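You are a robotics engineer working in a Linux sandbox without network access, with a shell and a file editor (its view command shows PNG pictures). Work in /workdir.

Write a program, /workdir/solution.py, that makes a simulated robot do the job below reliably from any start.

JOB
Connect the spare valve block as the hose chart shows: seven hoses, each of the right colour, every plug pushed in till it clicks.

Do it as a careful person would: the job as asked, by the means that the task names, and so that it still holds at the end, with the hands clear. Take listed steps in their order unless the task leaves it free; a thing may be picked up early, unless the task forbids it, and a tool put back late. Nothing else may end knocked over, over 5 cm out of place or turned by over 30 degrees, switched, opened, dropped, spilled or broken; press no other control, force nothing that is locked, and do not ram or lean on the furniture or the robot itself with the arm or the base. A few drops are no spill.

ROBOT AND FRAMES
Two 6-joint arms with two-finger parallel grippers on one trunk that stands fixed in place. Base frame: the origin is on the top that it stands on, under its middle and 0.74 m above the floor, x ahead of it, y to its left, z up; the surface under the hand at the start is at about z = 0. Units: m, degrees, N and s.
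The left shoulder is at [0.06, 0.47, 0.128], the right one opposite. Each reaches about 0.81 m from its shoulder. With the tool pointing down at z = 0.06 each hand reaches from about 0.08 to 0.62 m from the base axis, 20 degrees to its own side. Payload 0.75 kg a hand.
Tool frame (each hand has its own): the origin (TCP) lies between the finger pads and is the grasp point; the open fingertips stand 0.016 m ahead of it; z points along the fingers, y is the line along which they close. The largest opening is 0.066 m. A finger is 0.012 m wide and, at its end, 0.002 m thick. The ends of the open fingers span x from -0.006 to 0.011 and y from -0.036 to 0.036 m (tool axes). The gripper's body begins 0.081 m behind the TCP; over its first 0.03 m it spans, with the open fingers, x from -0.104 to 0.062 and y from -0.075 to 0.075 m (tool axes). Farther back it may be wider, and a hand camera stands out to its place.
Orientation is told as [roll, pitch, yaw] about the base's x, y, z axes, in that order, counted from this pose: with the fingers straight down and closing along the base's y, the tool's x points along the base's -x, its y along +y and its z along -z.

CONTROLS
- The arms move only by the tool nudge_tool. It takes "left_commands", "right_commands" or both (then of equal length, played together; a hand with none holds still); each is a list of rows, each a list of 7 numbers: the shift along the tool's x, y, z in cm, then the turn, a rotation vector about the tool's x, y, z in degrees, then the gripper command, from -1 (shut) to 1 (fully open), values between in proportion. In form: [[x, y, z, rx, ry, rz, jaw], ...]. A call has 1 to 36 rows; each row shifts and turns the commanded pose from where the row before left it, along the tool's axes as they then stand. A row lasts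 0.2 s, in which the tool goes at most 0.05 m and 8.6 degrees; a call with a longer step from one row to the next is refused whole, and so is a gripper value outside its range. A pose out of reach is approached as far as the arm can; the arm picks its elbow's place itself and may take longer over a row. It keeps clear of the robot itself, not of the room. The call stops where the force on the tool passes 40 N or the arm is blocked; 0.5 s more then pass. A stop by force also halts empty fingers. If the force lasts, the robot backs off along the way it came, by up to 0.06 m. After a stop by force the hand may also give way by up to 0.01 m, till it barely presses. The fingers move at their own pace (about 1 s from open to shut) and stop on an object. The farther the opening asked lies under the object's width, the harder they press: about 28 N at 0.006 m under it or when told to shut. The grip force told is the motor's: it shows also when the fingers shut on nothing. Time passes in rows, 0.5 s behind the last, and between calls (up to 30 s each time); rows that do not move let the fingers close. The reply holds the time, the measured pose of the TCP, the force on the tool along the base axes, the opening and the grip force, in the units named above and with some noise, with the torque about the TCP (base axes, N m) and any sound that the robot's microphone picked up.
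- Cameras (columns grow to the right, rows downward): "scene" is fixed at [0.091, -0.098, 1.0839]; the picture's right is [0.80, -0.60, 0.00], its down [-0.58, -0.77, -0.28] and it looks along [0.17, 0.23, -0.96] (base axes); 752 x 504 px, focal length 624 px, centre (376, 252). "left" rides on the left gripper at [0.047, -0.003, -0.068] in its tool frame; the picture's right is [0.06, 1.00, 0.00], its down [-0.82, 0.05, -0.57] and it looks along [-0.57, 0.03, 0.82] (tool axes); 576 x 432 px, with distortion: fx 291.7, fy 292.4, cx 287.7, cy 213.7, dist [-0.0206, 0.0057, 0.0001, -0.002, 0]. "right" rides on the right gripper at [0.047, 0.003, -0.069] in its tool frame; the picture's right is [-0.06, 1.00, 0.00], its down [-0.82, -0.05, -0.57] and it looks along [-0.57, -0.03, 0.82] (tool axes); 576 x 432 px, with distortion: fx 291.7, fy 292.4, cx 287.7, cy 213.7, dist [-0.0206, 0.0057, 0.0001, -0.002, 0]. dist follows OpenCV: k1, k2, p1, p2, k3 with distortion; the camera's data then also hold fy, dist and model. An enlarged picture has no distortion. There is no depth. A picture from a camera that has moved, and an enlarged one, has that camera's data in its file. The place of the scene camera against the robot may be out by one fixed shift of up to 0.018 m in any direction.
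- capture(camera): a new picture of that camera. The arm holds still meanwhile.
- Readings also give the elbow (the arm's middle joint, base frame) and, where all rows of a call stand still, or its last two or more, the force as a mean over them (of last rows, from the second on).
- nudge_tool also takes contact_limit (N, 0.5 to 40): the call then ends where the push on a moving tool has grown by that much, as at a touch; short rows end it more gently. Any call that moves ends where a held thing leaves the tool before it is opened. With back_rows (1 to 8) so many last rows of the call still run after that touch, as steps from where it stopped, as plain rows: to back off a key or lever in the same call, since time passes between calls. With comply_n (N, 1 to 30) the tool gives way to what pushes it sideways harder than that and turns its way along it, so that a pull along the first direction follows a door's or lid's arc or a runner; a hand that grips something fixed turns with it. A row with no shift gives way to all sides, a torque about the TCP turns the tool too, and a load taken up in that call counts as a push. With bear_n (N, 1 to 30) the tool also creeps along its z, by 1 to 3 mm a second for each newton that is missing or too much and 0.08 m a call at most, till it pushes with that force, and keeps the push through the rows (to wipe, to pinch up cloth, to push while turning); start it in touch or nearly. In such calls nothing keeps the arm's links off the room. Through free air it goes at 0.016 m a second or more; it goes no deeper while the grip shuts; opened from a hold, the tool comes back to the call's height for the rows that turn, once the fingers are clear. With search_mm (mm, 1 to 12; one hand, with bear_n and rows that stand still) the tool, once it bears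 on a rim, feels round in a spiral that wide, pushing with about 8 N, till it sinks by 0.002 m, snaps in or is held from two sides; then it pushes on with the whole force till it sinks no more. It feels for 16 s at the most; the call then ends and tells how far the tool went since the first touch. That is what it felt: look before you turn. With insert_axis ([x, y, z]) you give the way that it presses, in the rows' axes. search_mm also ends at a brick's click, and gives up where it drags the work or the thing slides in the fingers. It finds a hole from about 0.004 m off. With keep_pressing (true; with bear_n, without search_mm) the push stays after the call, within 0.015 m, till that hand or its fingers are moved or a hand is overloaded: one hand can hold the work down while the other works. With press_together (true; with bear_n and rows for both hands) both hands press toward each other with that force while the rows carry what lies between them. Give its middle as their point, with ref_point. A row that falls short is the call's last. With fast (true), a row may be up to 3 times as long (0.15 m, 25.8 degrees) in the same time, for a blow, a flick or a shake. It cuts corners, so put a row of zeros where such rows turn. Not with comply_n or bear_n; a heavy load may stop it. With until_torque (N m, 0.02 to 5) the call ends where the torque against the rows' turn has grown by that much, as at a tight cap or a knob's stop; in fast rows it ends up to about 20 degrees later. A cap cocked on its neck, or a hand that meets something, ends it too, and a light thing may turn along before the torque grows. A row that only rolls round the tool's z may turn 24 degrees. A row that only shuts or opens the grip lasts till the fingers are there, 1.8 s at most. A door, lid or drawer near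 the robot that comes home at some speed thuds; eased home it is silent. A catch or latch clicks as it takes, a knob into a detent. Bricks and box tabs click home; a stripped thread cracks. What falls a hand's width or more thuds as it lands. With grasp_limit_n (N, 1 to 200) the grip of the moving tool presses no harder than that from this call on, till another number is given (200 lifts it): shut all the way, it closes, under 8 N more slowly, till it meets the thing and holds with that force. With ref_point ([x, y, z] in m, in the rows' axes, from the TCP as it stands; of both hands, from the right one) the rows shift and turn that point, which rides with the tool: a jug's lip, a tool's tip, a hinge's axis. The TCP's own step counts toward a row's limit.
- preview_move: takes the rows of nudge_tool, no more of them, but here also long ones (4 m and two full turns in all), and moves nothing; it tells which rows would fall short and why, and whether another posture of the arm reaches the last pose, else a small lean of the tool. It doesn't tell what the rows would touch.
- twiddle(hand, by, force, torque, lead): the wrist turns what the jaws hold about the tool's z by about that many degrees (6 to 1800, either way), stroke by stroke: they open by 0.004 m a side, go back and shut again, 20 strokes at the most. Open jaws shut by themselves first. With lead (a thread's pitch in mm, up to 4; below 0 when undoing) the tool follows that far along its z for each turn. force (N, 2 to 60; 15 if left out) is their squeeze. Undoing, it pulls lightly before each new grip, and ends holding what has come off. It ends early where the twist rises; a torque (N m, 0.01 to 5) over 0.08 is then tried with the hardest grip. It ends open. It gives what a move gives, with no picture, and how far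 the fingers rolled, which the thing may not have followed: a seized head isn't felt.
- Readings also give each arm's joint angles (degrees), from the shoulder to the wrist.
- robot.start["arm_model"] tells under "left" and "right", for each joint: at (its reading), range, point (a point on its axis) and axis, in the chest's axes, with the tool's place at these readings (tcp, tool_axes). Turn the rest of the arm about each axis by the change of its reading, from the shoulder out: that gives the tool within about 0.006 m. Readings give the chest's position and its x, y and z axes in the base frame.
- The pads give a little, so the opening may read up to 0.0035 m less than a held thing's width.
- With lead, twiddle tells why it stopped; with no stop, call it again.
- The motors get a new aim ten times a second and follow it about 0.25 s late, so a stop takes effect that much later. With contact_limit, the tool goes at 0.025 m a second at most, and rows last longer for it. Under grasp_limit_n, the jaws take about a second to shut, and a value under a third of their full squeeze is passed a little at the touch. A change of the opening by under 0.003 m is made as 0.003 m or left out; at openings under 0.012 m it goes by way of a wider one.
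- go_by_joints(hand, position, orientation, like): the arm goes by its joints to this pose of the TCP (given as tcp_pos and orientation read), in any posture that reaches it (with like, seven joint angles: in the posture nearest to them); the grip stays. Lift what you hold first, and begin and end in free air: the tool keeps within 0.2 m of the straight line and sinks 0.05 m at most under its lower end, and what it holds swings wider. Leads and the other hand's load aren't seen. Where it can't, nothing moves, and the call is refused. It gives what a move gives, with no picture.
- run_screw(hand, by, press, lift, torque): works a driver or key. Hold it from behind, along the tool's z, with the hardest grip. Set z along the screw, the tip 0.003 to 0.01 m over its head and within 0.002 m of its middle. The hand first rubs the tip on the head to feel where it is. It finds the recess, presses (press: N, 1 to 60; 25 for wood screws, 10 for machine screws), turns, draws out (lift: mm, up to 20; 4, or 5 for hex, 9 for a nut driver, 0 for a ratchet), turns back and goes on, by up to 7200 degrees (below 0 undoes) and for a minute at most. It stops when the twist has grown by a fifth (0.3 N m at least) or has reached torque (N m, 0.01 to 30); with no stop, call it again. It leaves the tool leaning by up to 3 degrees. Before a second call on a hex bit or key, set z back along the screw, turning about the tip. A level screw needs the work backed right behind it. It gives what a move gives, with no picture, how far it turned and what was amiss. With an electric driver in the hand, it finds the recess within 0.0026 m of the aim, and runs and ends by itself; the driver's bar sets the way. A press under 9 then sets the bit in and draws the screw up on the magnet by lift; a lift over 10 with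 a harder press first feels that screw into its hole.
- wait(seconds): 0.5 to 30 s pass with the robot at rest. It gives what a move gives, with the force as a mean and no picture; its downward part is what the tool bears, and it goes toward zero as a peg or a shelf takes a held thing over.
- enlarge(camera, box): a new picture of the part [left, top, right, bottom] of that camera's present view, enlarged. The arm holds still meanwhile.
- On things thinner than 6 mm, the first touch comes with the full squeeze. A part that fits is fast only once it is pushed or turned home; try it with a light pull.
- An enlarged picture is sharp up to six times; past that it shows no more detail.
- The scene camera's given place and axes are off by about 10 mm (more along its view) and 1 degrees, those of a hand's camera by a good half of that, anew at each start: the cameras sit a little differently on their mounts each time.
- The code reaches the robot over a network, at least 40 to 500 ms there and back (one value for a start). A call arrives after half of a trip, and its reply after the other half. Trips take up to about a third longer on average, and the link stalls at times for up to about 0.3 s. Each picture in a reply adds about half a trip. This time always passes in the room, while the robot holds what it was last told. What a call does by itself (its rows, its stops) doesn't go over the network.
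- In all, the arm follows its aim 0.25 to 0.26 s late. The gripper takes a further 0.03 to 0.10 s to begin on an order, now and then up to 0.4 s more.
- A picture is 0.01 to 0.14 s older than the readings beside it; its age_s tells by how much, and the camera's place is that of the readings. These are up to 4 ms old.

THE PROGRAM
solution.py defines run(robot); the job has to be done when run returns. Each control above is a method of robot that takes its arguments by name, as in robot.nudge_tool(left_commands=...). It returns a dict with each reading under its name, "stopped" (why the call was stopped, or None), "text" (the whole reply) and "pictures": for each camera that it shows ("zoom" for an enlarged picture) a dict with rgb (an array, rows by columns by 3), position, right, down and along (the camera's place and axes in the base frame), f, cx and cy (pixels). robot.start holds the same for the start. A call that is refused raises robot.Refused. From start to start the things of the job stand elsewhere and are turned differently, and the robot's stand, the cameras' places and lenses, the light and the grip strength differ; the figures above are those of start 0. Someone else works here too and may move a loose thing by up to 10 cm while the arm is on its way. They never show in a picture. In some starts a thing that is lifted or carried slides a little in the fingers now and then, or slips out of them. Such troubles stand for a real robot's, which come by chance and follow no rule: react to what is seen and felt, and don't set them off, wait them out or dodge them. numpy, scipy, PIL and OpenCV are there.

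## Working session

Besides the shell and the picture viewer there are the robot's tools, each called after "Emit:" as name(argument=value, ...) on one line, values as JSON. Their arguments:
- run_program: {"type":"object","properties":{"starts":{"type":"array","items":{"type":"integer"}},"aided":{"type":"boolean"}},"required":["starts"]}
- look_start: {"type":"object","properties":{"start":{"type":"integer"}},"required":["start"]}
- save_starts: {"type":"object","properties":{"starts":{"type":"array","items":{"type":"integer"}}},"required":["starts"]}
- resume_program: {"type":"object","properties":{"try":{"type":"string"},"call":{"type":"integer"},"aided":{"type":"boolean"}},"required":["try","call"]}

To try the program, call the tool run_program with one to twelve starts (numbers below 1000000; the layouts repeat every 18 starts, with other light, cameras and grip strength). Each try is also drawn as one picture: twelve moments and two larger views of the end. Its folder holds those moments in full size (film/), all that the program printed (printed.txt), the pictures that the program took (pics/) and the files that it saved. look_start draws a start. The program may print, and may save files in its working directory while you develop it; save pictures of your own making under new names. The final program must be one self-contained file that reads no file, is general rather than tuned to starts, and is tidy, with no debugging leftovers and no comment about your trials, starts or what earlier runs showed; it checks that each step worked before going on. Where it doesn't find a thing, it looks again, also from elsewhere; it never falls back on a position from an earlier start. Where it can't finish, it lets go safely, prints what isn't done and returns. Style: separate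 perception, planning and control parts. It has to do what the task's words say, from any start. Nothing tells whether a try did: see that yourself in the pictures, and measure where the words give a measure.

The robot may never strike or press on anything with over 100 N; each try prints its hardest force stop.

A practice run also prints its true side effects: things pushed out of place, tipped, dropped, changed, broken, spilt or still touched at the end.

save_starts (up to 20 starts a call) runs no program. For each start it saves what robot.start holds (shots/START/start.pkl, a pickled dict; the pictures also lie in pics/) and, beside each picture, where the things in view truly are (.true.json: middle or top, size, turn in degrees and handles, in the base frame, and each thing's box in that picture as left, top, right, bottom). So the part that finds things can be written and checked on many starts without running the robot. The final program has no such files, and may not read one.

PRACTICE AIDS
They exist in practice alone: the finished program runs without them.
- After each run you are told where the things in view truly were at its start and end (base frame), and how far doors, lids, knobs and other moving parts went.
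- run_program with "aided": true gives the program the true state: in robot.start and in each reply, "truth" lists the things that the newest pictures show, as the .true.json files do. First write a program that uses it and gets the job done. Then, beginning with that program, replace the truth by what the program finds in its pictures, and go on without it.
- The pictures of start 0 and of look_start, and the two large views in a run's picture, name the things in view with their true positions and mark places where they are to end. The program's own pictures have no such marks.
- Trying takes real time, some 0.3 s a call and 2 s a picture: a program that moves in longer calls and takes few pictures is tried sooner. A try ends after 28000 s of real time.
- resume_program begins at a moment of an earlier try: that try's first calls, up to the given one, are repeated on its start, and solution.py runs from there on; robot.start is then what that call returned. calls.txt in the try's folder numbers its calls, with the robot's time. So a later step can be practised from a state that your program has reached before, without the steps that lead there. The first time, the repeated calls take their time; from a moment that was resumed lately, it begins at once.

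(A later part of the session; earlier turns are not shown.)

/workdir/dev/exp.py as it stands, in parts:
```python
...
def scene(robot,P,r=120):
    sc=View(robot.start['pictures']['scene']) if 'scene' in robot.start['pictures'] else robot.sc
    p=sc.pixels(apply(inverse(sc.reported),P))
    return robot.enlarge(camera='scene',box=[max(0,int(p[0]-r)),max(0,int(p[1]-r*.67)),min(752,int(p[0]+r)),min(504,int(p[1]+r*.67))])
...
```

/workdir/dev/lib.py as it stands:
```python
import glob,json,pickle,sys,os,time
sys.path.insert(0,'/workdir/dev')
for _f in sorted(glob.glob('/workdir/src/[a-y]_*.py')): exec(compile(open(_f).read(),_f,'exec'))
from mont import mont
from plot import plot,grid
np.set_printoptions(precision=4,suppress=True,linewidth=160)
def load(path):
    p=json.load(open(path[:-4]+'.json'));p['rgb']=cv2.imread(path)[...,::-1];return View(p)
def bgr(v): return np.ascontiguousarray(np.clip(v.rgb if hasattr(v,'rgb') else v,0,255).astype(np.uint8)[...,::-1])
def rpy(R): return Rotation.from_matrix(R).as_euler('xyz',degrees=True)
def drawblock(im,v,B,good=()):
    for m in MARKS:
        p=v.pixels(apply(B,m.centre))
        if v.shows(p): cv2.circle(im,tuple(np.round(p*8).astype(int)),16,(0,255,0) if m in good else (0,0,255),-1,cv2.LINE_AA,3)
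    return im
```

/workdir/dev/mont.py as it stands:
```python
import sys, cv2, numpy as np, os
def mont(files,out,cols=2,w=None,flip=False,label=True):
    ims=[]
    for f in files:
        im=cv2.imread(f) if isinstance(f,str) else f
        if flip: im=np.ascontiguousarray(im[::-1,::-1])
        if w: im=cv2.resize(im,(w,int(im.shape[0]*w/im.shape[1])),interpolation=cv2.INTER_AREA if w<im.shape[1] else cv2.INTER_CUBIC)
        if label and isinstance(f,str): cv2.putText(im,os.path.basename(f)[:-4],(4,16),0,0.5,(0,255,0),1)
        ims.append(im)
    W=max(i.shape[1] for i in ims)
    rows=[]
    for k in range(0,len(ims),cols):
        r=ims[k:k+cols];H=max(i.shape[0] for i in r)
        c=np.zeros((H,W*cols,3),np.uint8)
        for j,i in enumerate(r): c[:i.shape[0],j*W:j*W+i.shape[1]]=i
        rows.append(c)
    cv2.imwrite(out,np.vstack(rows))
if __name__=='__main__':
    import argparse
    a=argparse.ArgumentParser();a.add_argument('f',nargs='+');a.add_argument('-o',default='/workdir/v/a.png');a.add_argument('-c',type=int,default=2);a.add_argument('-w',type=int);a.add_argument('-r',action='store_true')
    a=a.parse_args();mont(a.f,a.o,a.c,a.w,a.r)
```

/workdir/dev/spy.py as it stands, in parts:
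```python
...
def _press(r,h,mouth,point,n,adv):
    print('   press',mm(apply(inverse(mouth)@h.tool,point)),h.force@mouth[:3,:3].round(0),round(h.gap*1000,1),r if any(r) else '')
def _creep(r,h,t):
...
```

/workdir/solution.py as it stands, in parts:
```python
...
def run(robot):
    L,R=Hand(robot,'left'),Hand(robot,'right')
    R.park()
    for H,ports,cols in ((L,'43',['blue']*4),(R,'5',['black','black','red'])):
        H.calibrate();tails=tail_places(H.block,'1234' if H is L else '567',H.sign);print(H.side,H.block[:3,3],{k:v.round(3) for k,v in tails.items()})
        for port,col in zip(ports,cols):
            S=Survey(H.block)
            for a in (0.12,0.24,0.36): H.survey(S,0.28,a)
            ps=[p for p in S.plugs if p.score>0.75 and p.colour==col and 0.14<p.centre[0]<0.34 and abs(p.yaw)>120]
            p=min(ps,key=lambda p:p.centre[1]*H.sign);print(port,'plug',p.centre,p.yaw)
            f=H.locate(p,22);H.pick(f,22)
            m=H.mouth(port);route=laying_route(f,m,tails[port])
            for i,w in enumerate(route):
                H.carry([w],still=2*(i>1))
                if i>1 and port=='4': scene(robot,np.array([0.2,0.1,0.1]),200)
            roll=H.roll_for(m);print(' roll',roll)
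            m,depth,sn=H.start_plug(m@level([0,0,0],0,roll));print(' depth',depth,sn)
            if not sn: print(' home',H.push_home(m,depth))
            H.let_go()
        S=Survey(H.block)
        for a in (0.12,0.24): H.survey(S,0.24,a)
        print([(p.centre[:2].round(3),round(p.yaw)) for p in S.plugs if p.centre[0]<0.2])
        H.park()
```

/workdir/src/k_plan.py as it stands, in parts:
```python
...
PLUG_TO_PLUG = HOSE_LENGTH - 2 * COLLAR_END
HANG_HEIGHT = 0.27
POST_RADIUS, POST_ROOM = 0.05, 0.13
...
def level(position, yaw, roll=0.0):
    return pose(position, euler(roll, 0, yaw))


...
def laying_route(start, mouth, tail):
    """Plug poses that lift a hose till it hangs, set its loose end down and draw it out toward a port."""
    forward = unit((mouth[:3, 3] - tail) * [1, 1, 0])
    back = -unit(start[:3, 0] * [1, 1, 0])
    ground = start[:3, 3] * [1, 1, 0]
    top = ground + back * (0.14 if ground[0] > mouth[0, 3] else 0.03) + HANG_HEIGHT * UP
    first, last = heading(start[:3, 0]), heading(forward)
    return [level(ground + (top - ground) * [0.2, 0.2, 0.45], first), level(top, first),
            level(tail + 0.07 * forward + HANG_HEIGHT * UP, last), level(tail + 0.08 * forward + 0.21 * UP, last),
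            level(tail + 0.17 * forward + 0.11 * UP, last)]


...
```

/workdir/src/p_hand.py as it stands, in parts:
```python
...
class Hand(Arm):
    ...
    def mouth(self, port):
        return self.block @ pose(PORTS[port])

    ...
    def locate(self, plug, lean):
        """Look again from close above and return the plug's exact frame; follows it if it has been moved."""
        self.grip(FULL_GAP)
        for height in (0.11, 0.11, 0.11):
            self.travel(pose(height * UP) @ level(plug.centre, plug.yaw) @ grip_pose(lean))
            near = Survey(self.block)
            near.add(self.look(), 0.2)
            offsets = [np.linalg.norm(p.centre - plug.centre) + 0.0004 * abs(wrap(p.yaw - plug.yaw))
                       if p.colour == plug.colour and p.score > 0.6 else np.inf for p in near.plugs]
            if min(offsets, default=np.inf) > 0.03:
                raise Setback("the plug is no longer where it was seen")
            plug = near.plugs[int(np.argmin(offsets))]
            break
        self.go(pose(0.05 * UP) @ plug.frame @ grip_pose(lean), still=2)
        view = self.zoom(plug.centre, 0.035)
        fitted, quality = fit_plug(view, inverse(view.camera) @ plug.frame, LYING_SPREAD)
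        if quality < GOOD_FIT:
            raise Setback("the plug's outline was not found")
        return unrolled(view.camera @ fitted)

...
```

Emit:
run_program(starts=[3,10])

```text
start 3: the program ran to its end; ended at 36 s after 23 calls; force stops 0; side effects: none; picture: runs/023_start3/film.png
truly, at the start (base frame, m): blue air hose middle [0.432, 0.31, 0.004]; hose plug middle [0.292, 0.294, 0.007], turned -84.0 degrees; hose plug middle [0.572, 0.325, 0.007], turned -84.0 degrees; blue air hose middle [0.321, 0.257, 0.007]; hose plug middle [0.188, 0.302, 0.007], turned -106.0 degrees; hose plug middle [0.45, 0.2, 0.008], turned -118.0 degrees; blue air hose middle [0.449, 0.248, 0.004]; hose plug middle [0.31, 0.224, 0.007], turned -79.0 degrees; hose plug middle [0.589, 0.266, 0.007], turned -84.0 degrees; blue air hose middle [0.395, 0.155, 0.004]; hose plug middle [0.254, 0.149, 0.007], turned -87.0 degrees; hose plug middle [0.536, 0.162, 0.007], turned -87.0 degrees; black air hose middle [0.371, -0.182, 0.004]; hose plug middle [0.23, -0.187, 0.007], turned -88.0 degrees; hose plug middle [0.512, -0.179, 0.007], turned -88.0 degrees; black air hose middle [0.407, -0.234, 0.004]
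truly, at the end (base frame, m): blue air hose middle [0.432, 0.31, 0.004]; hose plug middle [0.292, 0.294, 0.007], turned -84.0 degrees; hose plug middle [0.572, 0.325, 0.007], turned -84.0 degrees; blue air hose middle [0.321, 0.257, 0.007]; hose plug middle [0.188, 0.302, 0.007], turned -106.0 degrees; hose plug middle [0.45, 0.2, 0.008], turned -118.0 degrees; blue air hose middle [0.449, 0.248, 0.004]; hose plug middle [0.31, 0.224, 0.007], turned -79.0 degrees; blue air hose middle [0.395, 0.155, 0.004]; hose plug middle [0.254, 0.149, 0.007], turned -87.0 degrees; black air hose middle [0.371, -0.182, 0.004]; hose plug middle [0.23, -0.187, 0.007], turned -88.0 degrees; hose plug middle [0.512, -0.179, 0.007], turned -88.0 degrees; black air hose middle [0.407, -0.234, 0.004]; hose plug middle [0.266, -0.244, 0.007], turned -86.0 degrees; hose plug middle [0.547, -0.224, 0.007], turned -86.0 degrees
left [ 0.3914 -0.0273  0.034 ] {'4': array([0.121, 0.047, 0.   ]), '3': array([0.126, 0.095, 0.   ]), '2': array([0.132, 0.142, 0.   ]), '1': array([0.138, 0.189, 0.   ])}
4 plug [0.2432 0.1384 0.007 ] 180.0
Traceback (most recent call last):
  File "/workdir/dev/spy.py", line 28, in run
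    try: main(robot)
         ~~~~^^^^^^^
  File "solution.py", line 14, in run
    f=H.locate(p,22);H.pick(f,22)
  File "/workdir/src/p_hand.py", line 97, in locate
    raise Setback("the plug is no longer where it was seen")
lib.Setback: the plug is no longer where it was seen

start 10: the program ran to its end; ended at 34 s after 23 calls; force stops 0; side effects: none; picture: runs/023_start10/film.png
truly, at the start (base frame, m): blue air hose middle [0.376, 0.277, 0.004]; hose plug middle [0.239, 0.242, 0.007], turned -76.0 degrees; blue air hose middle [0.29, 0.171, 0.004]; hose plug middle [0.155, 0.129, 0.007], turned -72.0 degrees; hose plug middle [0.424, 0.214, 0.007], turned -72.0 degrees; blue air hose middle [0.518, 0.166, 0.004]; hose plug middle [0.38, 0.133, 0.007], turned -77.0 degrees; hose plug middle [0.655, 0.198, 0.007], turned -77.0 degrees; blue air hose middle [0.392, 0.098, 0.004]; hose plug middle [0.252, 0.083, 0.007], turned -84.0 degrees; hose plug middle [0.532, 0.114, 0.007], turned -84.0 degrees; black air hose middle [0.376, -0.201, 0.004]; hose plug middle [0.241, -0.16, 0.007], turned -107.0 degrees; hose plug middle [0.511, -0.243, 0.007], turned -107.0 degrees; black air hose middle [0.312, -0.231, 0.004]; hose plug middle [0.179, -0.185, 0.007], turned -109.0 degrees
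truly, at the end (base frame, m): blue air hose middle [0.376, 0.277, 0.004]; hose plug middle [0.239, 0.242, 0.007], turned -76.0 degrees; hose plug middle [0.513, 0.311, 0.007], turned -76.0 degrees; blue air hose middle [0.29, 0.171, 0.004]; hose plug middle [0.155, 0.129, 0.007], turned -72.0 degrees; hose plug middle [0.424, 0.214, 0.007], turned -72.0 degrees; blue air hose middle [0.518, 0.166, 0.004]; hose plug middle [0.38, 0.133, 0.007], turned -77.0 degrees; hose plug middle [0.655, 0.198, 0.007], turned -77.0 degrees; blue air hose middle [0.392, 0.098, 0.004]; hose plug middle [0.252, 0.083, 0.007], turned -84.0 degrees; hose plug middle [0.532, 0.114, 0.007], turned -84.0 degrees; black air hose middle [0.376, -0.201, 0.004]; hose plug middle [0.241, -0.16, 0.007], turned -107.0 degrees; hose plug middle [0.511, -0.243, 0.007], turned -107.0 degrees; black air hose middle [0.312, -0.231, 0.004]
left [ 0.4116 -0.0638  0.0338] {'4': array([0.153, 0.041, 0.   ]), '3': array([0.158, 0.088, 0.   ]), '2': array([0.164, 0.134, 0.   ]), '1': array([0.171, 0.181, 0.   ])}
4 plug [0.259  0.0845 0.007 ] -172.50000000000003
Traceback (most recent call last):
  File "/workdir/dev/spy.py", line 28, in run
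    try: main(robot)
         ~~~~^^^^^^^
  File "solution.py", line 14, in run
    f=H.locate(p,22);H.pick(f,22)
  File "/workdir/src/p_hand.py", line 97, in locate
    raise Setback("the plug is no longer where it was seen")
lib.Setback: the plug is no longer where it was seen
```

```bash
cd /workdir && python dev/mont.py $(ls runs/023_start3/pics/*left.png | tail -4) -c 2 -w 500 -r
```

```text
(no output)
```

View /workdir/v/a.png

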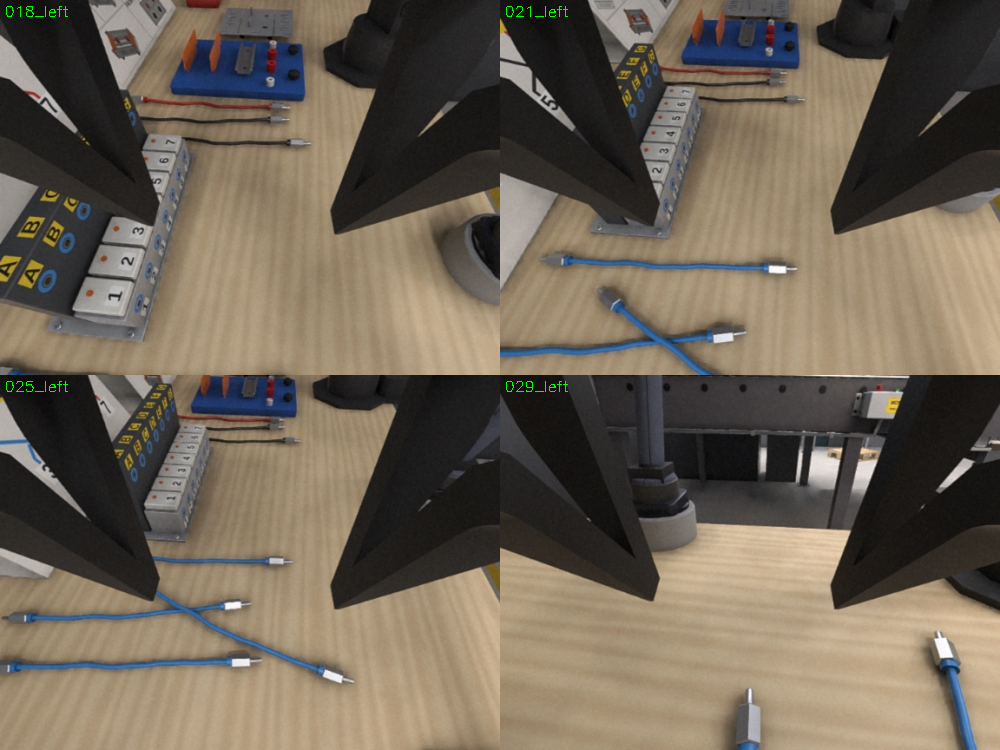

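```bash
cd /workdir && sed -i 's/self.travel(pose(height \* UP) @ level(plug.centre, plug.yaw) @ grip_pose(lean))/self.travel(pose(height * UP) @ level(plug.centre, plug.yaw) @ grip_pose(0.0))/; s/self.go(pose(0.05 \* UP) @ plug.frame/self.go(pose(0.045 * UP) @ plug.frame/' src/p_hand.py
```

```text
(no output)
```

Emit:
run_program(starts=[3,10])

```text
start 3: the program ran to its end; ended at 303 s after 235 calls; force stops 2, the hardest at 40 N; side effects: none; picture: runs/024_start3/film.png
truly, at the start (base frame, m): blue air hose middle [0.432, 0.31, 0.004]; hose plug middle [0.292, 0.294, 0.007], turned -84.0 degrees; hose plug middle [0.572, 0.325, 0.007], turned -84.0 degrees; blue air hose middle [0.321, 0.257, 0.007]; hose plug middle [0.188, 0.302, 0.007], turned -106.0 degrees; hose plug middle [0.45, 0.2, 0.008], turned -118.0 degrees; blue air hose middle [0.449, 0.248, 0.004]; hose plug middle [0.31, 0.224, 0.007], turned -79.0 degrees; hose plug middle [0.589, 0.266, 0.007], turned -84.0 degrees; blue air hose middle [0.395, 0.155, 0.004]; hose plug middle [0.254, 0.149, 0.007], turned -87.0 degrees; hose plug middle [0.536, 0.162, 0.007], turned -87.0 degrees; black air hose middle [0.371, -0.182, 0.004]; hose plug middle [0.23, -0.187, 0.007], turned -88.0 degrees; hose plug middle [0.512, -0.179, 0.007], turned -88.0 degrees; black air hose middle [0.407, -0.234, 0.004]
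truly, at the end (base frame, m): blue air hose middle [0.432, 0.31, 0.004]; hose plug middle [0.292, 0.294, 0.007], turned -84.0 degrees; hose plug middle [0.572, 0.325, 0.007], turned -84.0 degrees; blue air hose middle [0.351, 0.293, 0.013]; hose plug middle [0.211, 0.302, 0.007], turned 85.0 degrees; hose plug middle [0.492, 0.288, 0.007], turned 89.0 degrees; blue air hose middle [0.255, 0.032, 0.015]; hose plug middle [0.393, 0.018, 0.034], turned 92.0 degrees; hose plug middle [0.12, 0.069, 0.007], turned 71.0 degrees; blue air hose middle [0.258, 0.0, 0.015]; hose plug middle [0.397, -0.015, 0.034], turned 89.0 degrees; hose plug middle [0.121, 0.028, 0.007], turned 76.0 degrees; black air hose middle [0.259, -0.055, 0.017]; hose plug middle [0.399, -0.049, 0.034], turned 90.0 degrees; hose plug middle [0.119, -0.064, 0.007], turned 95.0 degrees; black air hose middle [0.407, -0.234, 0.004]
 0.4] 9.2 
   press [-32.2  -1.1  -0.2] [-29.   14.2   0.9] 9.2 
   press [-32.2  -1.2  -0.1] [-32.9  15.   -0.5] 9.2 
   press [-32.2  -1.1  -0.1] [-33.3  14.4  -0.6] 9.6 
   press [-32.2  -1.1  -0.1] [-33.1   9.    1.1] 9.4 
   press [-32.2  -1.   -0.1] [-34.1   7.3   1.5] 9.2 
   press [-32.2  -1.1   0. ] [-37.1   9.1   1.3] 9.2 
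   press [-32.3  -1.4  -0.7] [-1.7  4.3  0. ] 9.2 (False, 'stopped in row 2 (left hand): the force on the tool passed its limit at 40 N (the readings are from after the stop); the commanded pose is now the measured one')
 home False
[(array([0.108, 0.021]), 165), (array([0.108, 0.063]), 158)]
right [ 0.4099 -0.0189  0.0339] {'5': array([ 0.13 , -0.076,  0.   ]), '6': array([ 0.131, -0.124,  0.   ]), '7': array([ 0.133, -0.172,  0.   ])}
5 plug [ 0.2361 -0.1888  0.007 ] 180.0
   fit q 0.42 [ 1.4 -0.7 -0.3] [-0.   1.9  0.7]
   creep err [-1.9 -0.   1.1] [-0.2  0.3  0.2] F [-13.9 -14.5   8. ]
 roll 0.0
   fit q 0.31 [-2.3  1.  -0.7] [0.7 1.5 0.5]
   ring [ 0.7 -0.3  0.2]
   creep err [-2.6  0.  -1.5] [-0.3  0.4 -0.1] F [ -7.8 -13.8   0.5]
   press [-13.5   0.3   1.4] [-4.  -6.4  1.1] 14.6 
   press [-13.4   0.5   1.1] [-5.2 -4.8  3.6] 14.6 
   press [-12.    0.1  -0.9] [ -9.1 -11.6   0.5] 14.6 
   press [-11.4   0.4  -0.8] [-5.8 -3.3  1.2] 14.6 
   press [-10.1   0.2  -0.8] [-14.2 -13.8  -1.7] 14.6 
   press [-9.8  0.4 -0.7] [-16.4 -15.1  -2.8] 14.6 
   press [-9.2  0.5 -0.5] [-12.9  -4.5  -0.6] 14.6 
   press [-7.6  0.2 -0.6] [-13.1  -5.7  -0.6] 14.6 
   press [-7.3  0.3 -0.6] [-15.5  -9.7  -4.2] 14.6 
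   press [-6.6  0.2 -0.6] [-18.3  -8.1  -4.9] 14.6 
 depth 0.00827225381246928 False
   creep err [-1.2  0.6  1. ] [-0.2 -0.3  0.2] F [ -8.7 -16.1  -0.9]
   press [-34.2  -2.2   0.9] [-5.4 -8.1  1.5] 9.0 
   press [-33.1  -2.6   0.6] [ -9.3 -13.2   1.3] 9.2 
   press [-32.1  -0.4  -0.4] [-12.4 -14.9  -0.9] 9.2 
   press [-32.1  -0.2  -0.4] [-10.9  -7.6   2.3] 9.2 
   press [-32.    0.1  -0.3] [-16.9 -11.2   0.8] 9.2 
   press [-31.9   0.1  -0.1] [-18.6 -11.2   0.5] 9.2 
   press [-31.9   0.3  -0. ] [-17.   -5.5   0.6] 9.2 
   press [-31.7   0.7  -0.1] [-19.4  -3.5   0.8] 9.2 
   press [-31.6   1.1   0. ] [-24.4  -9.6  -0.7] 9.6 
   press [-31.3   1.1   0.2] [-25.9  -6.1  -0.7] 9.6 
   press [-29.8   0.5   1.2] [-31.2 -11.3  -1.6] 9.8 
   press [-26.   -1.2   1.6] [-26.3  -3.7   0.9] 9.6 (True, None)
 home True
[(array([0.125, 0.069]), 158), (array([ 0.125, -0.065]), 180), (array([0.127, 0.025]), 165), (array([0.021, 0.041]), -38)]

start 10: the program ran to its end; ended at 288 s after 228 calls; force stops 2, the hardest at 40 N; side effects: none; picture: runs/024_start10/film.png
truly, at the start (base frame, m): blue air hose middle [0.376, 0.277, 0.004]; hose plug middle [0.239, 0.242, 0.007], turned -76.0 degrees; blue air hose middle [0.29, 0.171, 0.004]; hose plug middle [0.155, 0.129, 0.007], turned -72.0 degrees; hose plug middle [0.424, 0.214, 0.007], turned -72.0 degrees; blue air hose middle [0.518, 0.166, 0.004]; hose plug middle [0.38, 0.133, 0.007], turned -77.0 degrees; hose plug middle [0.655, 0.198, 0.007], turned -77.0 degrees; blue air hose middle [0.392, 0.098, 0.004]; hose plug middle [0.252, 0.083, 0.007], turned -84.0 degrees; hose plug middle [0.532, 0.114, 0.007], turned -84.0 degrees; black air hose middle [0.376, -0.201, 0.004]; hose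 plug middle [0.241, -0.16, 0.007], turned -107.0 degrees; hose plug middle [0.511, -0.243, 0.007], turned -107.0 degrees; black air hose middle [0.312, -0.231, 0.004]; hose plug middle [0.179, -0.185, 0.007], turned -109.0 degrees
truly, at the end (base frame, m): blue air hose middle [0.376, 0.277, 0.004]; hose plug middle [0.239, 0.242, 0.007], turned -76.0 degrees; hose plug middle [0.513, 0.311, 0.007], turned -76.0 degrees; blue air hose middle [0.257, -0.007, 0.013]; hose plug middle [0.392, -0.031, 0.033], turned 90.0 degrees; hose plug middle [0.127, 0.044, 0.007], turned 64.0 degrees; blue air hose middle [0.518, 0.166, 0.004]; hose plug middle [0.38, 0.133, 0.007], turned -77.0 degrees; hose plug middle [0.655, 0.198, 0.007], turned -77.0 degrees; blue air hose middle [0.258, -0.046, 0.015]; hose plug middle [0.395, -0.066, 0.034], turned 92.0 degrees; hose plug middle [0.127, 0.001, 0.007], turned 66.0 degrees; black air hose middle [0.259, -0.106, 0.016]; hose plug middle [0.399, -0.099, 0.034], turned 92.0 degrees; hose plug middle [0.119, -0.112, 0.007], turned 93.0 degrees; black air hose middle [0.312, -0.231, 0.004]
.1 -0.2] F [-7.9 14.9  2.5]
   press [-38.3   1.   -0.6] [-10.3  17.8   0.8] 9.2 
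   press [-37.8   0.2  -0.2] [-14.6  20.8  -1.2] 9.2 
   press [-37.4  -0.8   0.3] [-12.4  10.    0.8] 9.2 
   press [-36.4   0.3  -0.7] [-18.1  16.8  -0.8] 9.4 
   press [-36.2   0.4  -1.1] [-22.6  22.   -2.4] 9.4 
   press [-33.8   1.4  -0.8] [-22.4  16.4  -1.1] 9.4 
   press [-33.8   1.   -0.8] [-22.   13.9  -1.8] 9.5 
   press [-33.7  -0.1   0. ] [-26.1  16.   -1.7] 9.4 
   press [-33.6  -0.2   0.1] [-21.2   2.8   0.7] 9.5 
   press [-34.   -0.4   0.3] [  5.4 -10.6   3.2] 9.4 (False, 'stopped in row 2 (left hand): the force on the tool passed its limit at 40 N (the readings are from after the stop); the commanded pose is now the measured one')
 home False
[(array([ 0.134, -0.001]), 158), (array([0.134, 0.041]), 158), (array([ 0.194, -0.187]), 165)]
right [ 0.3973 -0.0598  0.0338] {'5': array([ 0.118, -0.117,  0.   ]), '6': array([ 0.12 , -0.165,  0.   ]), '7': array([ 0.123, -0.213,  0.   ])}
5 plug [ 0.2355 -0.1568  0.007 ] 157.5
   fit q 0.37 [ 1.6 -1.9 -1.6] [-0.   1.  -1.3]
   creep err [0.3 0.3 1. ] [ 0.2 -0.1 -0. ] F [ 1.6 -0.3  6.4]
 roll 0.0
   fit q 0.28 [-0.5  0.7 -0.3] [1. 1. 1.]
   ring [ 0.9 -0.1 -0.4]
   creep err [-0.4 -0.5 -1.6] [-0.2  0.1  0. ] F [ -8.8 -13.5   0.2]
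   press [-13.   -0.8   0.7] [ -9.2 -14.9  -0.1] 14.6 
   press [-12.6  -0.5   0.5] [-10.5 -13.9  -2. ] 14.6 
   press [-10.9  -0.1   0.1] [-5.6 -3.9  2.5] 14.6 
   press [-10.5  -0.2   0.1] [-12.3 -11.6   0.8] 14.6 
   press [-9.9 -0.4  0.1] [-14.1 -13.9  -1.2] 14.6 
   press [-9.3 -0.2  0.1] [-16.9 -14.1   0.8] 14.6 
   press [-7.2  0.   0.1] [-15.2 -13.7  -1.6] 14.6 
   press [-6.5  0.   0.3] [-17.4 -15.2   0.5] 14.6 
 depth 0.008366844816059902 False
   creep err [ 0.4 -0.2 -0.4] [ 0.1  0.1 -0. ] F [ -6.5 -12.1   0.8]
   press [-32.9   0.4   1. ] [ -6.9 -10.5   1.3] 9.2 
   press [-32.3   0.2   0.8] [-7.8 -4.6  3.8] 9.2 
   press [-32.1  -0.1  -0.1] [-10.2  -6.8   2.7] 9.4 
   press [-32.1  -0.3  -0.6] [-16.2 -11.9   0.6] 9.4 
   press [-32.   -0.5  -0.7] [-19.2  -8.4   3.5] 9.5 
   press [-31.7  -0.6  -0.5] [-20.2  -9.1   2.7] 9.5 
   press [-30.9  -0.    0. ] [-26.1 -17.7  -1.3] 9.5 
   press [-30.7   0.2   0.2] [-25.7 -13.9  -0.9] 9.5 
   press [-30.2  -0.2   0.2] [-30.  -17.   -2.1] 9.5 
   press [-26.4  -1.5   0.9] [-24.7  -7.1   0.6] 9.4 (True, None)
 home True
[(array([0.117, 0.047]), 150), (array([ 0.177, -0.185]), 158), (array([0.119, 0.005]), 150), (array([ 0.001, -0.008]), 30)]
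```

```bash
cd /workdir && sed -n 1,75p runs/024_start3/printed.txt | cut -c1-110; echo; grep -v press runs/024_start10/printed.txt | head -20|cut -c1-110
```

```text
left [ 0.3913 -0.0272  0.034 ] {'4': array([0.121, 0.047, 0.   ]), '3': array([0.126, 0.095, 0.   ]), '2': arr
4 plug [0.2456 0.1405 0.007 ] 180.0
   fit q 0.39 [-2.1  1.6  0.7] [-0.8  2.3  1.5]
   creep err [-0.1 -0.1 -0.3] [-0.1  0.1 -0. ] F [ 7.5 -9.2 -2.6]
 roll -0.0
   fit q 0.27 [-0.4 -0.7  0. ] [-0.9  2.1  0. ]
   ring [ 0.3  0.3 -0. ]
   creep err [-1.1  2.1 -1.9] [0.5 0.1 0.2] F [-8.9 20.5 -0.8]
   press [-13.1   0.5   1.6] [-4.8  7.6  1.9] 14.6 
   press [-12.6   0.1   1.3] [-7.6 11.5  1.7] 14.6 
   press [-10.5   0.3  -0.9] [-8.5 14.8  1.3] 14.6 
   press [-10.    0.2  -0.8] [-12.6  20.5  -0.6] 14.6 
   press [-9.8  0.2 -0.8] [-8.7 11.2  1. ] 14.6 
   press [-8.5 -0.  -0.7] [-3.5 -5.9  3.6] 14.6 
   press [-8.2  0.1 -0.7] [-9.5  3.7  2.1] 14.6 
   press [-6.   0.  -0.5] [-17.3  21.9  -3.4] 14.6 
 depth 0.00887298160788456 False
   creep err [-0.3 -0.3 -1.1] [-0.1  0.2 -0. ] F [-5.4 13.8  1.5]
   press [-33.    0.6   1.2] [-10.2  20.8  -0.2] 9.2 
   press [-32.4   0.4  -0.7] [-12.2  20.7   0.4] 9.2 
   press [-32.9  -0.1  -0.1] [-16.   22.3  -1.7] 9.2 
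   press [-32.7  -0.5   0.1] [-19.2  20.2  -0.4] 9.6 
   press [-32.5  -0.6   0. ] [-21.1  16.5   1.2] 9.6 
   press [-31.6  -0.1   0.3] [-26.1  23.3  -0.5] 9.6 
   press [-30.8   0.1   0.1] [-24.2  15.3   2.6] 9.6 
   press [-30.6   0.2  -0.1] [-22.    3.9   4.6] 9.6 
   press [-28.8   1.   -0.1] [-3.8  8.5 -1.8] 9.0 (False, 'stopped in row 2 (left hand): the force on the tool
 home False
3 plug [0.3028 0.2149 0.007 ] -172.50000000000003
   fit q 0.39 [-2.7  0.2  1.1] [-0.4  2.2  1.9]
   creep err [-0.9 -1.4  0.3] [-0.3  0.3 -0.1] F [-8.2  7.7  1.3]
 roll -0.0
   fit q 0.27 [-1.8 -0.7  0. ] [-0.7  1.9  0.1]
   ring [0.9 0.4 0.3]
   creep err [-0.9 -1.2  0.7] [-0.1 -0.  -0.2] F [-8.5 17.3 -0.4]
   press [-12.2   0.7  -0.9] [-9.  18.2 -0.2] 14.6 
   press [-11.4   0.2  -0.7] [-5.9  8.   0. ] 14.6 
   press [-11.    0.1  -0.7] [-5.7  5.7  0.4] 14.6 
   press [-10.4   0.3  -0.8] [-8.7  7.9 -1.4] 14.6 
   press [-10.    0.3  -0.5] [-10.7  13.6  -3.6] 14.6 
   press [-8.8 -0.2 -0.3] [-16.3  20.4  -4.4] 14.6 
   press [-7.9 -0.2 -0.4] [-16.9  17.2  -3.3] 14.6 
   press [-6.1 -0.1 -0.3] [-20.1  21.   -4.6] 14.6 
 depth 0.008780833378844017 False
   creep err [-0.8 -0.1  0.3] [ 0.1 -0.2 -0.1] F [-8.9 16.8  0.6]
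   press [-33.7   1.5   0.5] [-7.6 15.9  0.8] 9.0 
   press [-32.9   0.7  -0.2] [-13.   17.5  -0.1] 9.0 
   press [-32.8   0.5  -0.2] [-14.8  16.3  -0.2] 9.0 
   press [-32.7  -0.4   0.3] [-14.7  11.    0.9] 8.8 
   press [-32.4  -0.6   0.2] [-20.1  15.3   1.5] 9.0 
   press [-32.3  -0.7  -0.1] [-24.1  20.3   0.6] 9.0 
   press [-32.2  -1.   -0.1] [-18.4   0.9   3.9] 9.2 
   press [-32.2  -1.   -0.3] [-28.4  18.6   0.4] 9.2 
   press [-32.2  -1.1  -0.2] [-29.   14.2   0.9] 9.2 
   press [-32.2  -1.2  -0.1] [-32.9  15.   -0.5] 9.2 
   press [-32.2  -1.1  -0.1] [-33.3  14.4  -0.6] 9.6 
   press [-32.2  -1.1  -0.1] [-33.1   9.    1.1] 9.4 
   press [-32.2  -1.   -0.1] [-34.1   7.3   1.5] 9.2 
   press [-32.2  -1.1   0. ] [-37.1   9.1   1.3] 9.2 
   press [-32.3  -1.4  -0.7] [-1.7  4.3  0. ] 9.2 (False, 'stopped in row 2 (left hand): the force on the tool
 home False
[(array([0.108, 0.021]), 165), (array([0.108, 0.063]), 158)]
right [ 0.4099 -0.0189  0.0339] {'5': array([ 0.13 , -0.076,  0.   ]), '6': array([ 0.131, -0.124,  0.   ]), '
5 plug [ 0.2361 -0.1888  0.007 ] 180.0
   fit q 0.42 [ 1.4 -0.7 -0.3] [-0.   1.9  0.7]
   creep err [-1.9 -0.   1.1] [-0.2  0.3  0.2] F [-13.9 -14.5   8. ]
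 roll 0.0
   fit q 0.31 [-2.3  1.  -0.7] [0.7 1.5 0.5]
   ring [ 0.7 -0.3  0.2]
   creep err [-2.6  0.  -1.5] [-0.3  0.4 -0.1] F [ -7.8 -13.8   0.5]
   press [-13.5   0.3   1.4] [-4.  -6.4  1.1] 14.6 
   press [-13.4   0.5   1.1] [-5.2 -4.8  3.6] 14.6 
   press [-12.    0.1  -0.9] [ -9.1 -11.6   0.5] 14.6 
   press [-11.4   0.4  -0.8] [-5.8 -3.3  1.2] 14.6 
   press [-10.1   0.2  -0.8] [-14.2 -13.8  -1.7] 14.6 

left [ 0.4116 -0.0637  0.0338] {'4': array([0.153, 0.041, 0.   ]), '3': array([0.158, 0.088, 0.   ]), '2': arr
4 plug [0.2588 0.0844 0.007 ] -172.50000000000003
   fit q 0.42 [1.  0.6 0.2] [ 0.1  2.1 -0.5]
   creep err [-0.6 -0.3 -0.1] [-0.2  0.3  0.1] F [-6.6  8.7  5.6]
 roll -15.0
   fit q 0.31 [-0.2 -1.8 -0.3] [ 0.4  1.5 -0.5]
   ring [ 0.9 -0.   0.3]
   creep err [-0.6  0.5 -1.8] [0.1 0.3 0.2] F [-10.1  18.8  -0.5]
 depth 0.00832201593452998 False
   creep err [-0.1  0.1  1.6] [-0.3  0.3  0.1] F [-4.3  9.1  1. ]
 home False
3 plug [0.1621 0.1267 0.007 ] -157.50000000000003
   fit q 0.42 [-2.3 -1.4 -0.3] [-1.1  2.  -4.1]
   creep err [ 1.1 -0.   0.5] [-0.2  0.  -0.1] F [ 5.  -2.1 12.7]
 roll -5.0
   fit q 0.26 [ 0.5 -1.8 -0.2] [ 0.9  1.5 -0.8]
   ring [ 1.4 -0.  -0.2]
   creep err [-0.2 -1.1 -0.9] [-0.2  0.  -0.3] F [  6.2 -15.7  -3.7]
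 depth 0.004289783764243483 False
   creep err [-0.7  0.2  0.3] [ 0.1  0.1 -0.2] F [-7.9 14.9  2.5]
```

```bash
cd /workdir && ls runs/024_start3/pics | grep png | tr '\n' ' '; python dev/mont.py $(ls runs/024_start3/pics/*zoom.png | sed -n 2,7p) -c 3 -w 560
```

```text
000_left.png 000_right.png 000_scene.png 004_left.png 006_left.png 009_left.png 011_left.png 013_left.png 018_left.png 021_left.png 025_left.png 029_left.png 031_zoom.png 045_zoom.png 047_zoom.png 049_zoom.png 052_zoom.png 096_left.png 099_left.png 103_left.png 106_left.png 109_zoom.png 125_zoom.png 174_left.png 177_left.png 180_right.png 183_right.png 185_right.png 187_right.png 189_right.png 193_right.png 196_right.png 199_right.png 203_right.png 205_zoom.png 220_zoom.png 266_right.png 269_right.png 
```

View /workdir/v/a.png

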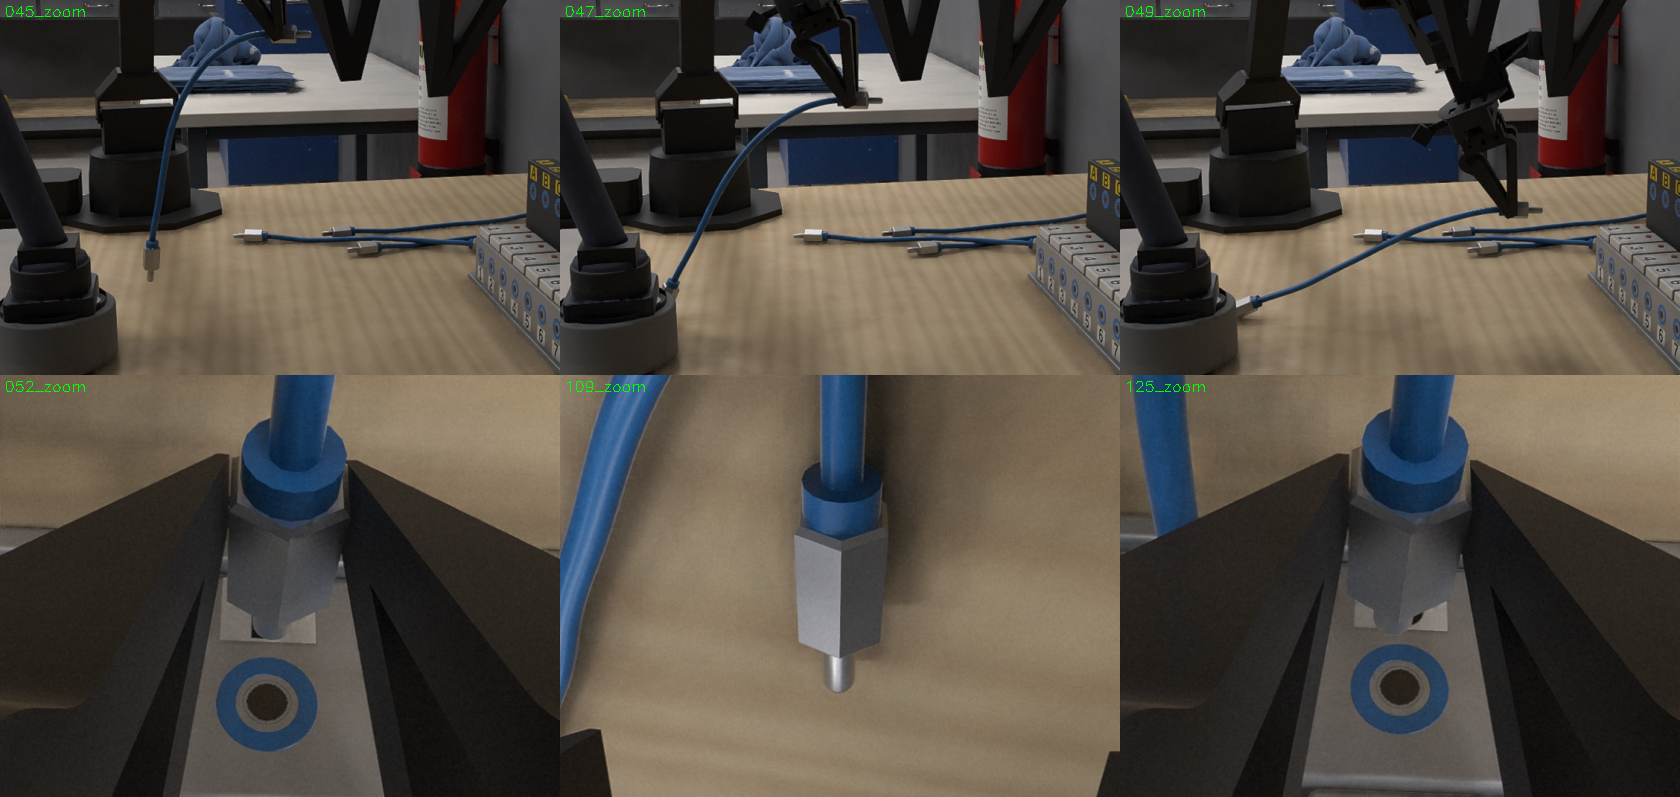

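```bash
cd /workdir && cat >> dev/spy.py <<'E'
class _P(pickle.Pickler):
    def persistent_id(s,o): return 'robot' if isinstance(o,Log) else None
def checkpoint(robot,tag,*objs):
    n=len(robot.log)-1+getattr(robot,'base',0) if 'base' in robot.__dict__ else len(robot.log)-1
    with open(f'ck_{n}.pkl','wb') as f: _P(f).dump(objs)
    print('CK',n,tag)
def resume(robot,run,n):
    class U(pickle.Unpickler):
        def persistent_load(s,p): return robot
    robot.base=n
    return U(open(f'/workdir/runs/{run}/ck_{n}.pkl','rb')).load()
E
python - <<'E'
s=open('/workdir/src/k_plan.py').read()
s=s.replace('''            level(tail + 0.07 * forward + HANG_HEIGHT * UP, last), level(tail + 0.08 * forward + 0.21 * UP, last),
            level(tail + 0.17 * forward + 0.11 * UP, last)]''','''            level(tail + 0.12 * forward + HANG_HEIGHT * UP, last), level(tail + 0.125 * forward + 0.21 * UP, last),
            level(tail + 0.2 * forward + 0.12 * UP, last)]''')
s=s.replace("HANG_HEIGHT = 0.27","HANG_HEIGHT = 0.26")
open('/workdir/src/k_plan.py','w').write(s)
s=open('/workdir/solution.py').read()
s=s.replace("""                if i>1 and port=='4': scene(robot,np.array([0.2,0.1,0.1]),200)
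""","")
s=s.replace("            if not sn: print(' home'","            checkpoint(robot,'started',H,m,depth);return\n            if not sn: print(' home'")
s=s.replace("(L,'43'","(L,'3'")
open('/workdir/solution.py','w').write(s)
s=open('/workdir/dev/spy.py').read()
s=s.replace("h.force@mouth[:3,:3].round(0),round(h.gap*1000,1),r if any(r) else '')","(h.force@mouth[:3,:3]).round(0),round(h.gap*1000,1),'SNAP' if r[0] else '','STOP' if r[1] else '')")
open('/workdir/dev/spy.py','w').write(s)
E
```

```text
(no output)
```

Emit:
run_program(starts=[3])

```text
start 3: the program ran to its end; ended at 74 s after 52 calls; force stops 0; side effects: air pluga is still touched; picture: runs/025_start3/film.png
truly, at the start (base frame, m): blue air hose middle [0.432, 0.31, 0.004]; hose plug middle [0.292, 0.294, 0.007], turned -84.0 degrees; hose plug middle [0.572, 0.325, 0.007], turned -84.0 degrees; blue air hose middle [0.321, 0.257, 0.007]; hose plug middle [0.188, 0.302, 0.007], turned -106.0 degrees; hose plug middle [0.45, 0.2, 0.008], turned -118.0 degrees; blue air hose middle [0.449, 0.248, 0.004]; hose plug middle [0.31, 0.224, 0.007], turned -79.0 degrees; hose plug middle [0.589, 0.266, 0.007], turned -84.0 degrees; blue air hose middle [0.395, 0.155, 0.004]; hose plug middle [0.254, 0.149, 0.007], turned -87.0 degrees; hose plug middle [0.536, 0.162, 0.007], turned -87.0 degrees; black air hose middle [0.371, -0.182, 0.004]; hose plug middle [0.23, -0.187, 0.007], turned -88.0 degrees; hose plug middle [0.512, -0.179, 0.007], turned -88.0 degrees; black air hose middle [0.407, -0.234, 0.004]
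truly, at the end (base frame, m): blue air hose middle [0.432, 0.31, 0.004]; hose plug middle [0.292, 0.294, 0.007], turned -84.0 degrees; hose plug middle [0.572, 0.325, 0.007], turned -84.0 degrees; blue air hose middle [0.321, 0.257, 0.007]; hose plug middle [0.188, 0.302, 0.007], turned -106.0 degrees; blue air hose middle [0.449, 0.248, 0.004]; hose plug middle [0.31, 0.224, 0.007], turned -79.0 degrees; blue air hose middle [0.249, 0.039, 0.017]; hose plug middle [0.387, 0.019, 0.035], turned 90.0 degrees; hose plug middle [0.115, 0.079, 0.007], turned 70.0 degrees; black air hose middle [0.371, -0.182, 0.004]; hose plug middle [0.23, -0.187, 0.007], turned -88.0 degrees; hose plug middle [0.512, -0.179, 0.007], turned -88.0 degrees; black air hose middle [0.407, -0.234, 0.004]; hose plug middle [0.266, -0.244, 0.007], turned -86.0 degrees; hose plug middle [0.547, -0.224, 0.007], turned -86.0 degrees
left [ 0.3912 -0.0273  0.0341] {'4': array([0.121, 0.047, 0.   ]), '3': array([0.126, 0.094, 0.   ]), '2': array([0.132, 0.142, 0.   ]), '1': array([0.138, 0.189, 0.   ])}
3 plug [0.2453 0.1398 0.007 ] 180.0
   fit q 0.38 [-2.8  0.2  0.7] [-1.7  2.3  1.6]
   creep err [ 0.1 -0.2 -0.1] [ 0.  -0.  -0.1] F [ 0.7 -0.8 -2.4]
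 roll -0.0
   fit q 0.29 [-0.5 -0.6  0.3] [-1.6  1.6 -0.1]
   ring [0.9 0.5 0.3]
   creep err [ 0.9 -0.4  0.7] [ 0.1 -0.1 -0.4] F [ 2.3 -6.2 -3.7]
   press [-13.   -0.9   1.1] [ 1. -5. -3.] 14.6  
   press [-13.   -0.8   1.2] [-4.  2. -4.] 14.6  
   press [-13.   -0.8   1.4] [-11.  13.  -6.] 14.6  
   press [-12.7   0.1   1.1] [-12.  11.  -3.] 14.6  
   press [-12.6   0.2   1.1] [-15.  12.  -4.] 14.6  
 depth 0.0022349389298331364 False
CK 52 started
```

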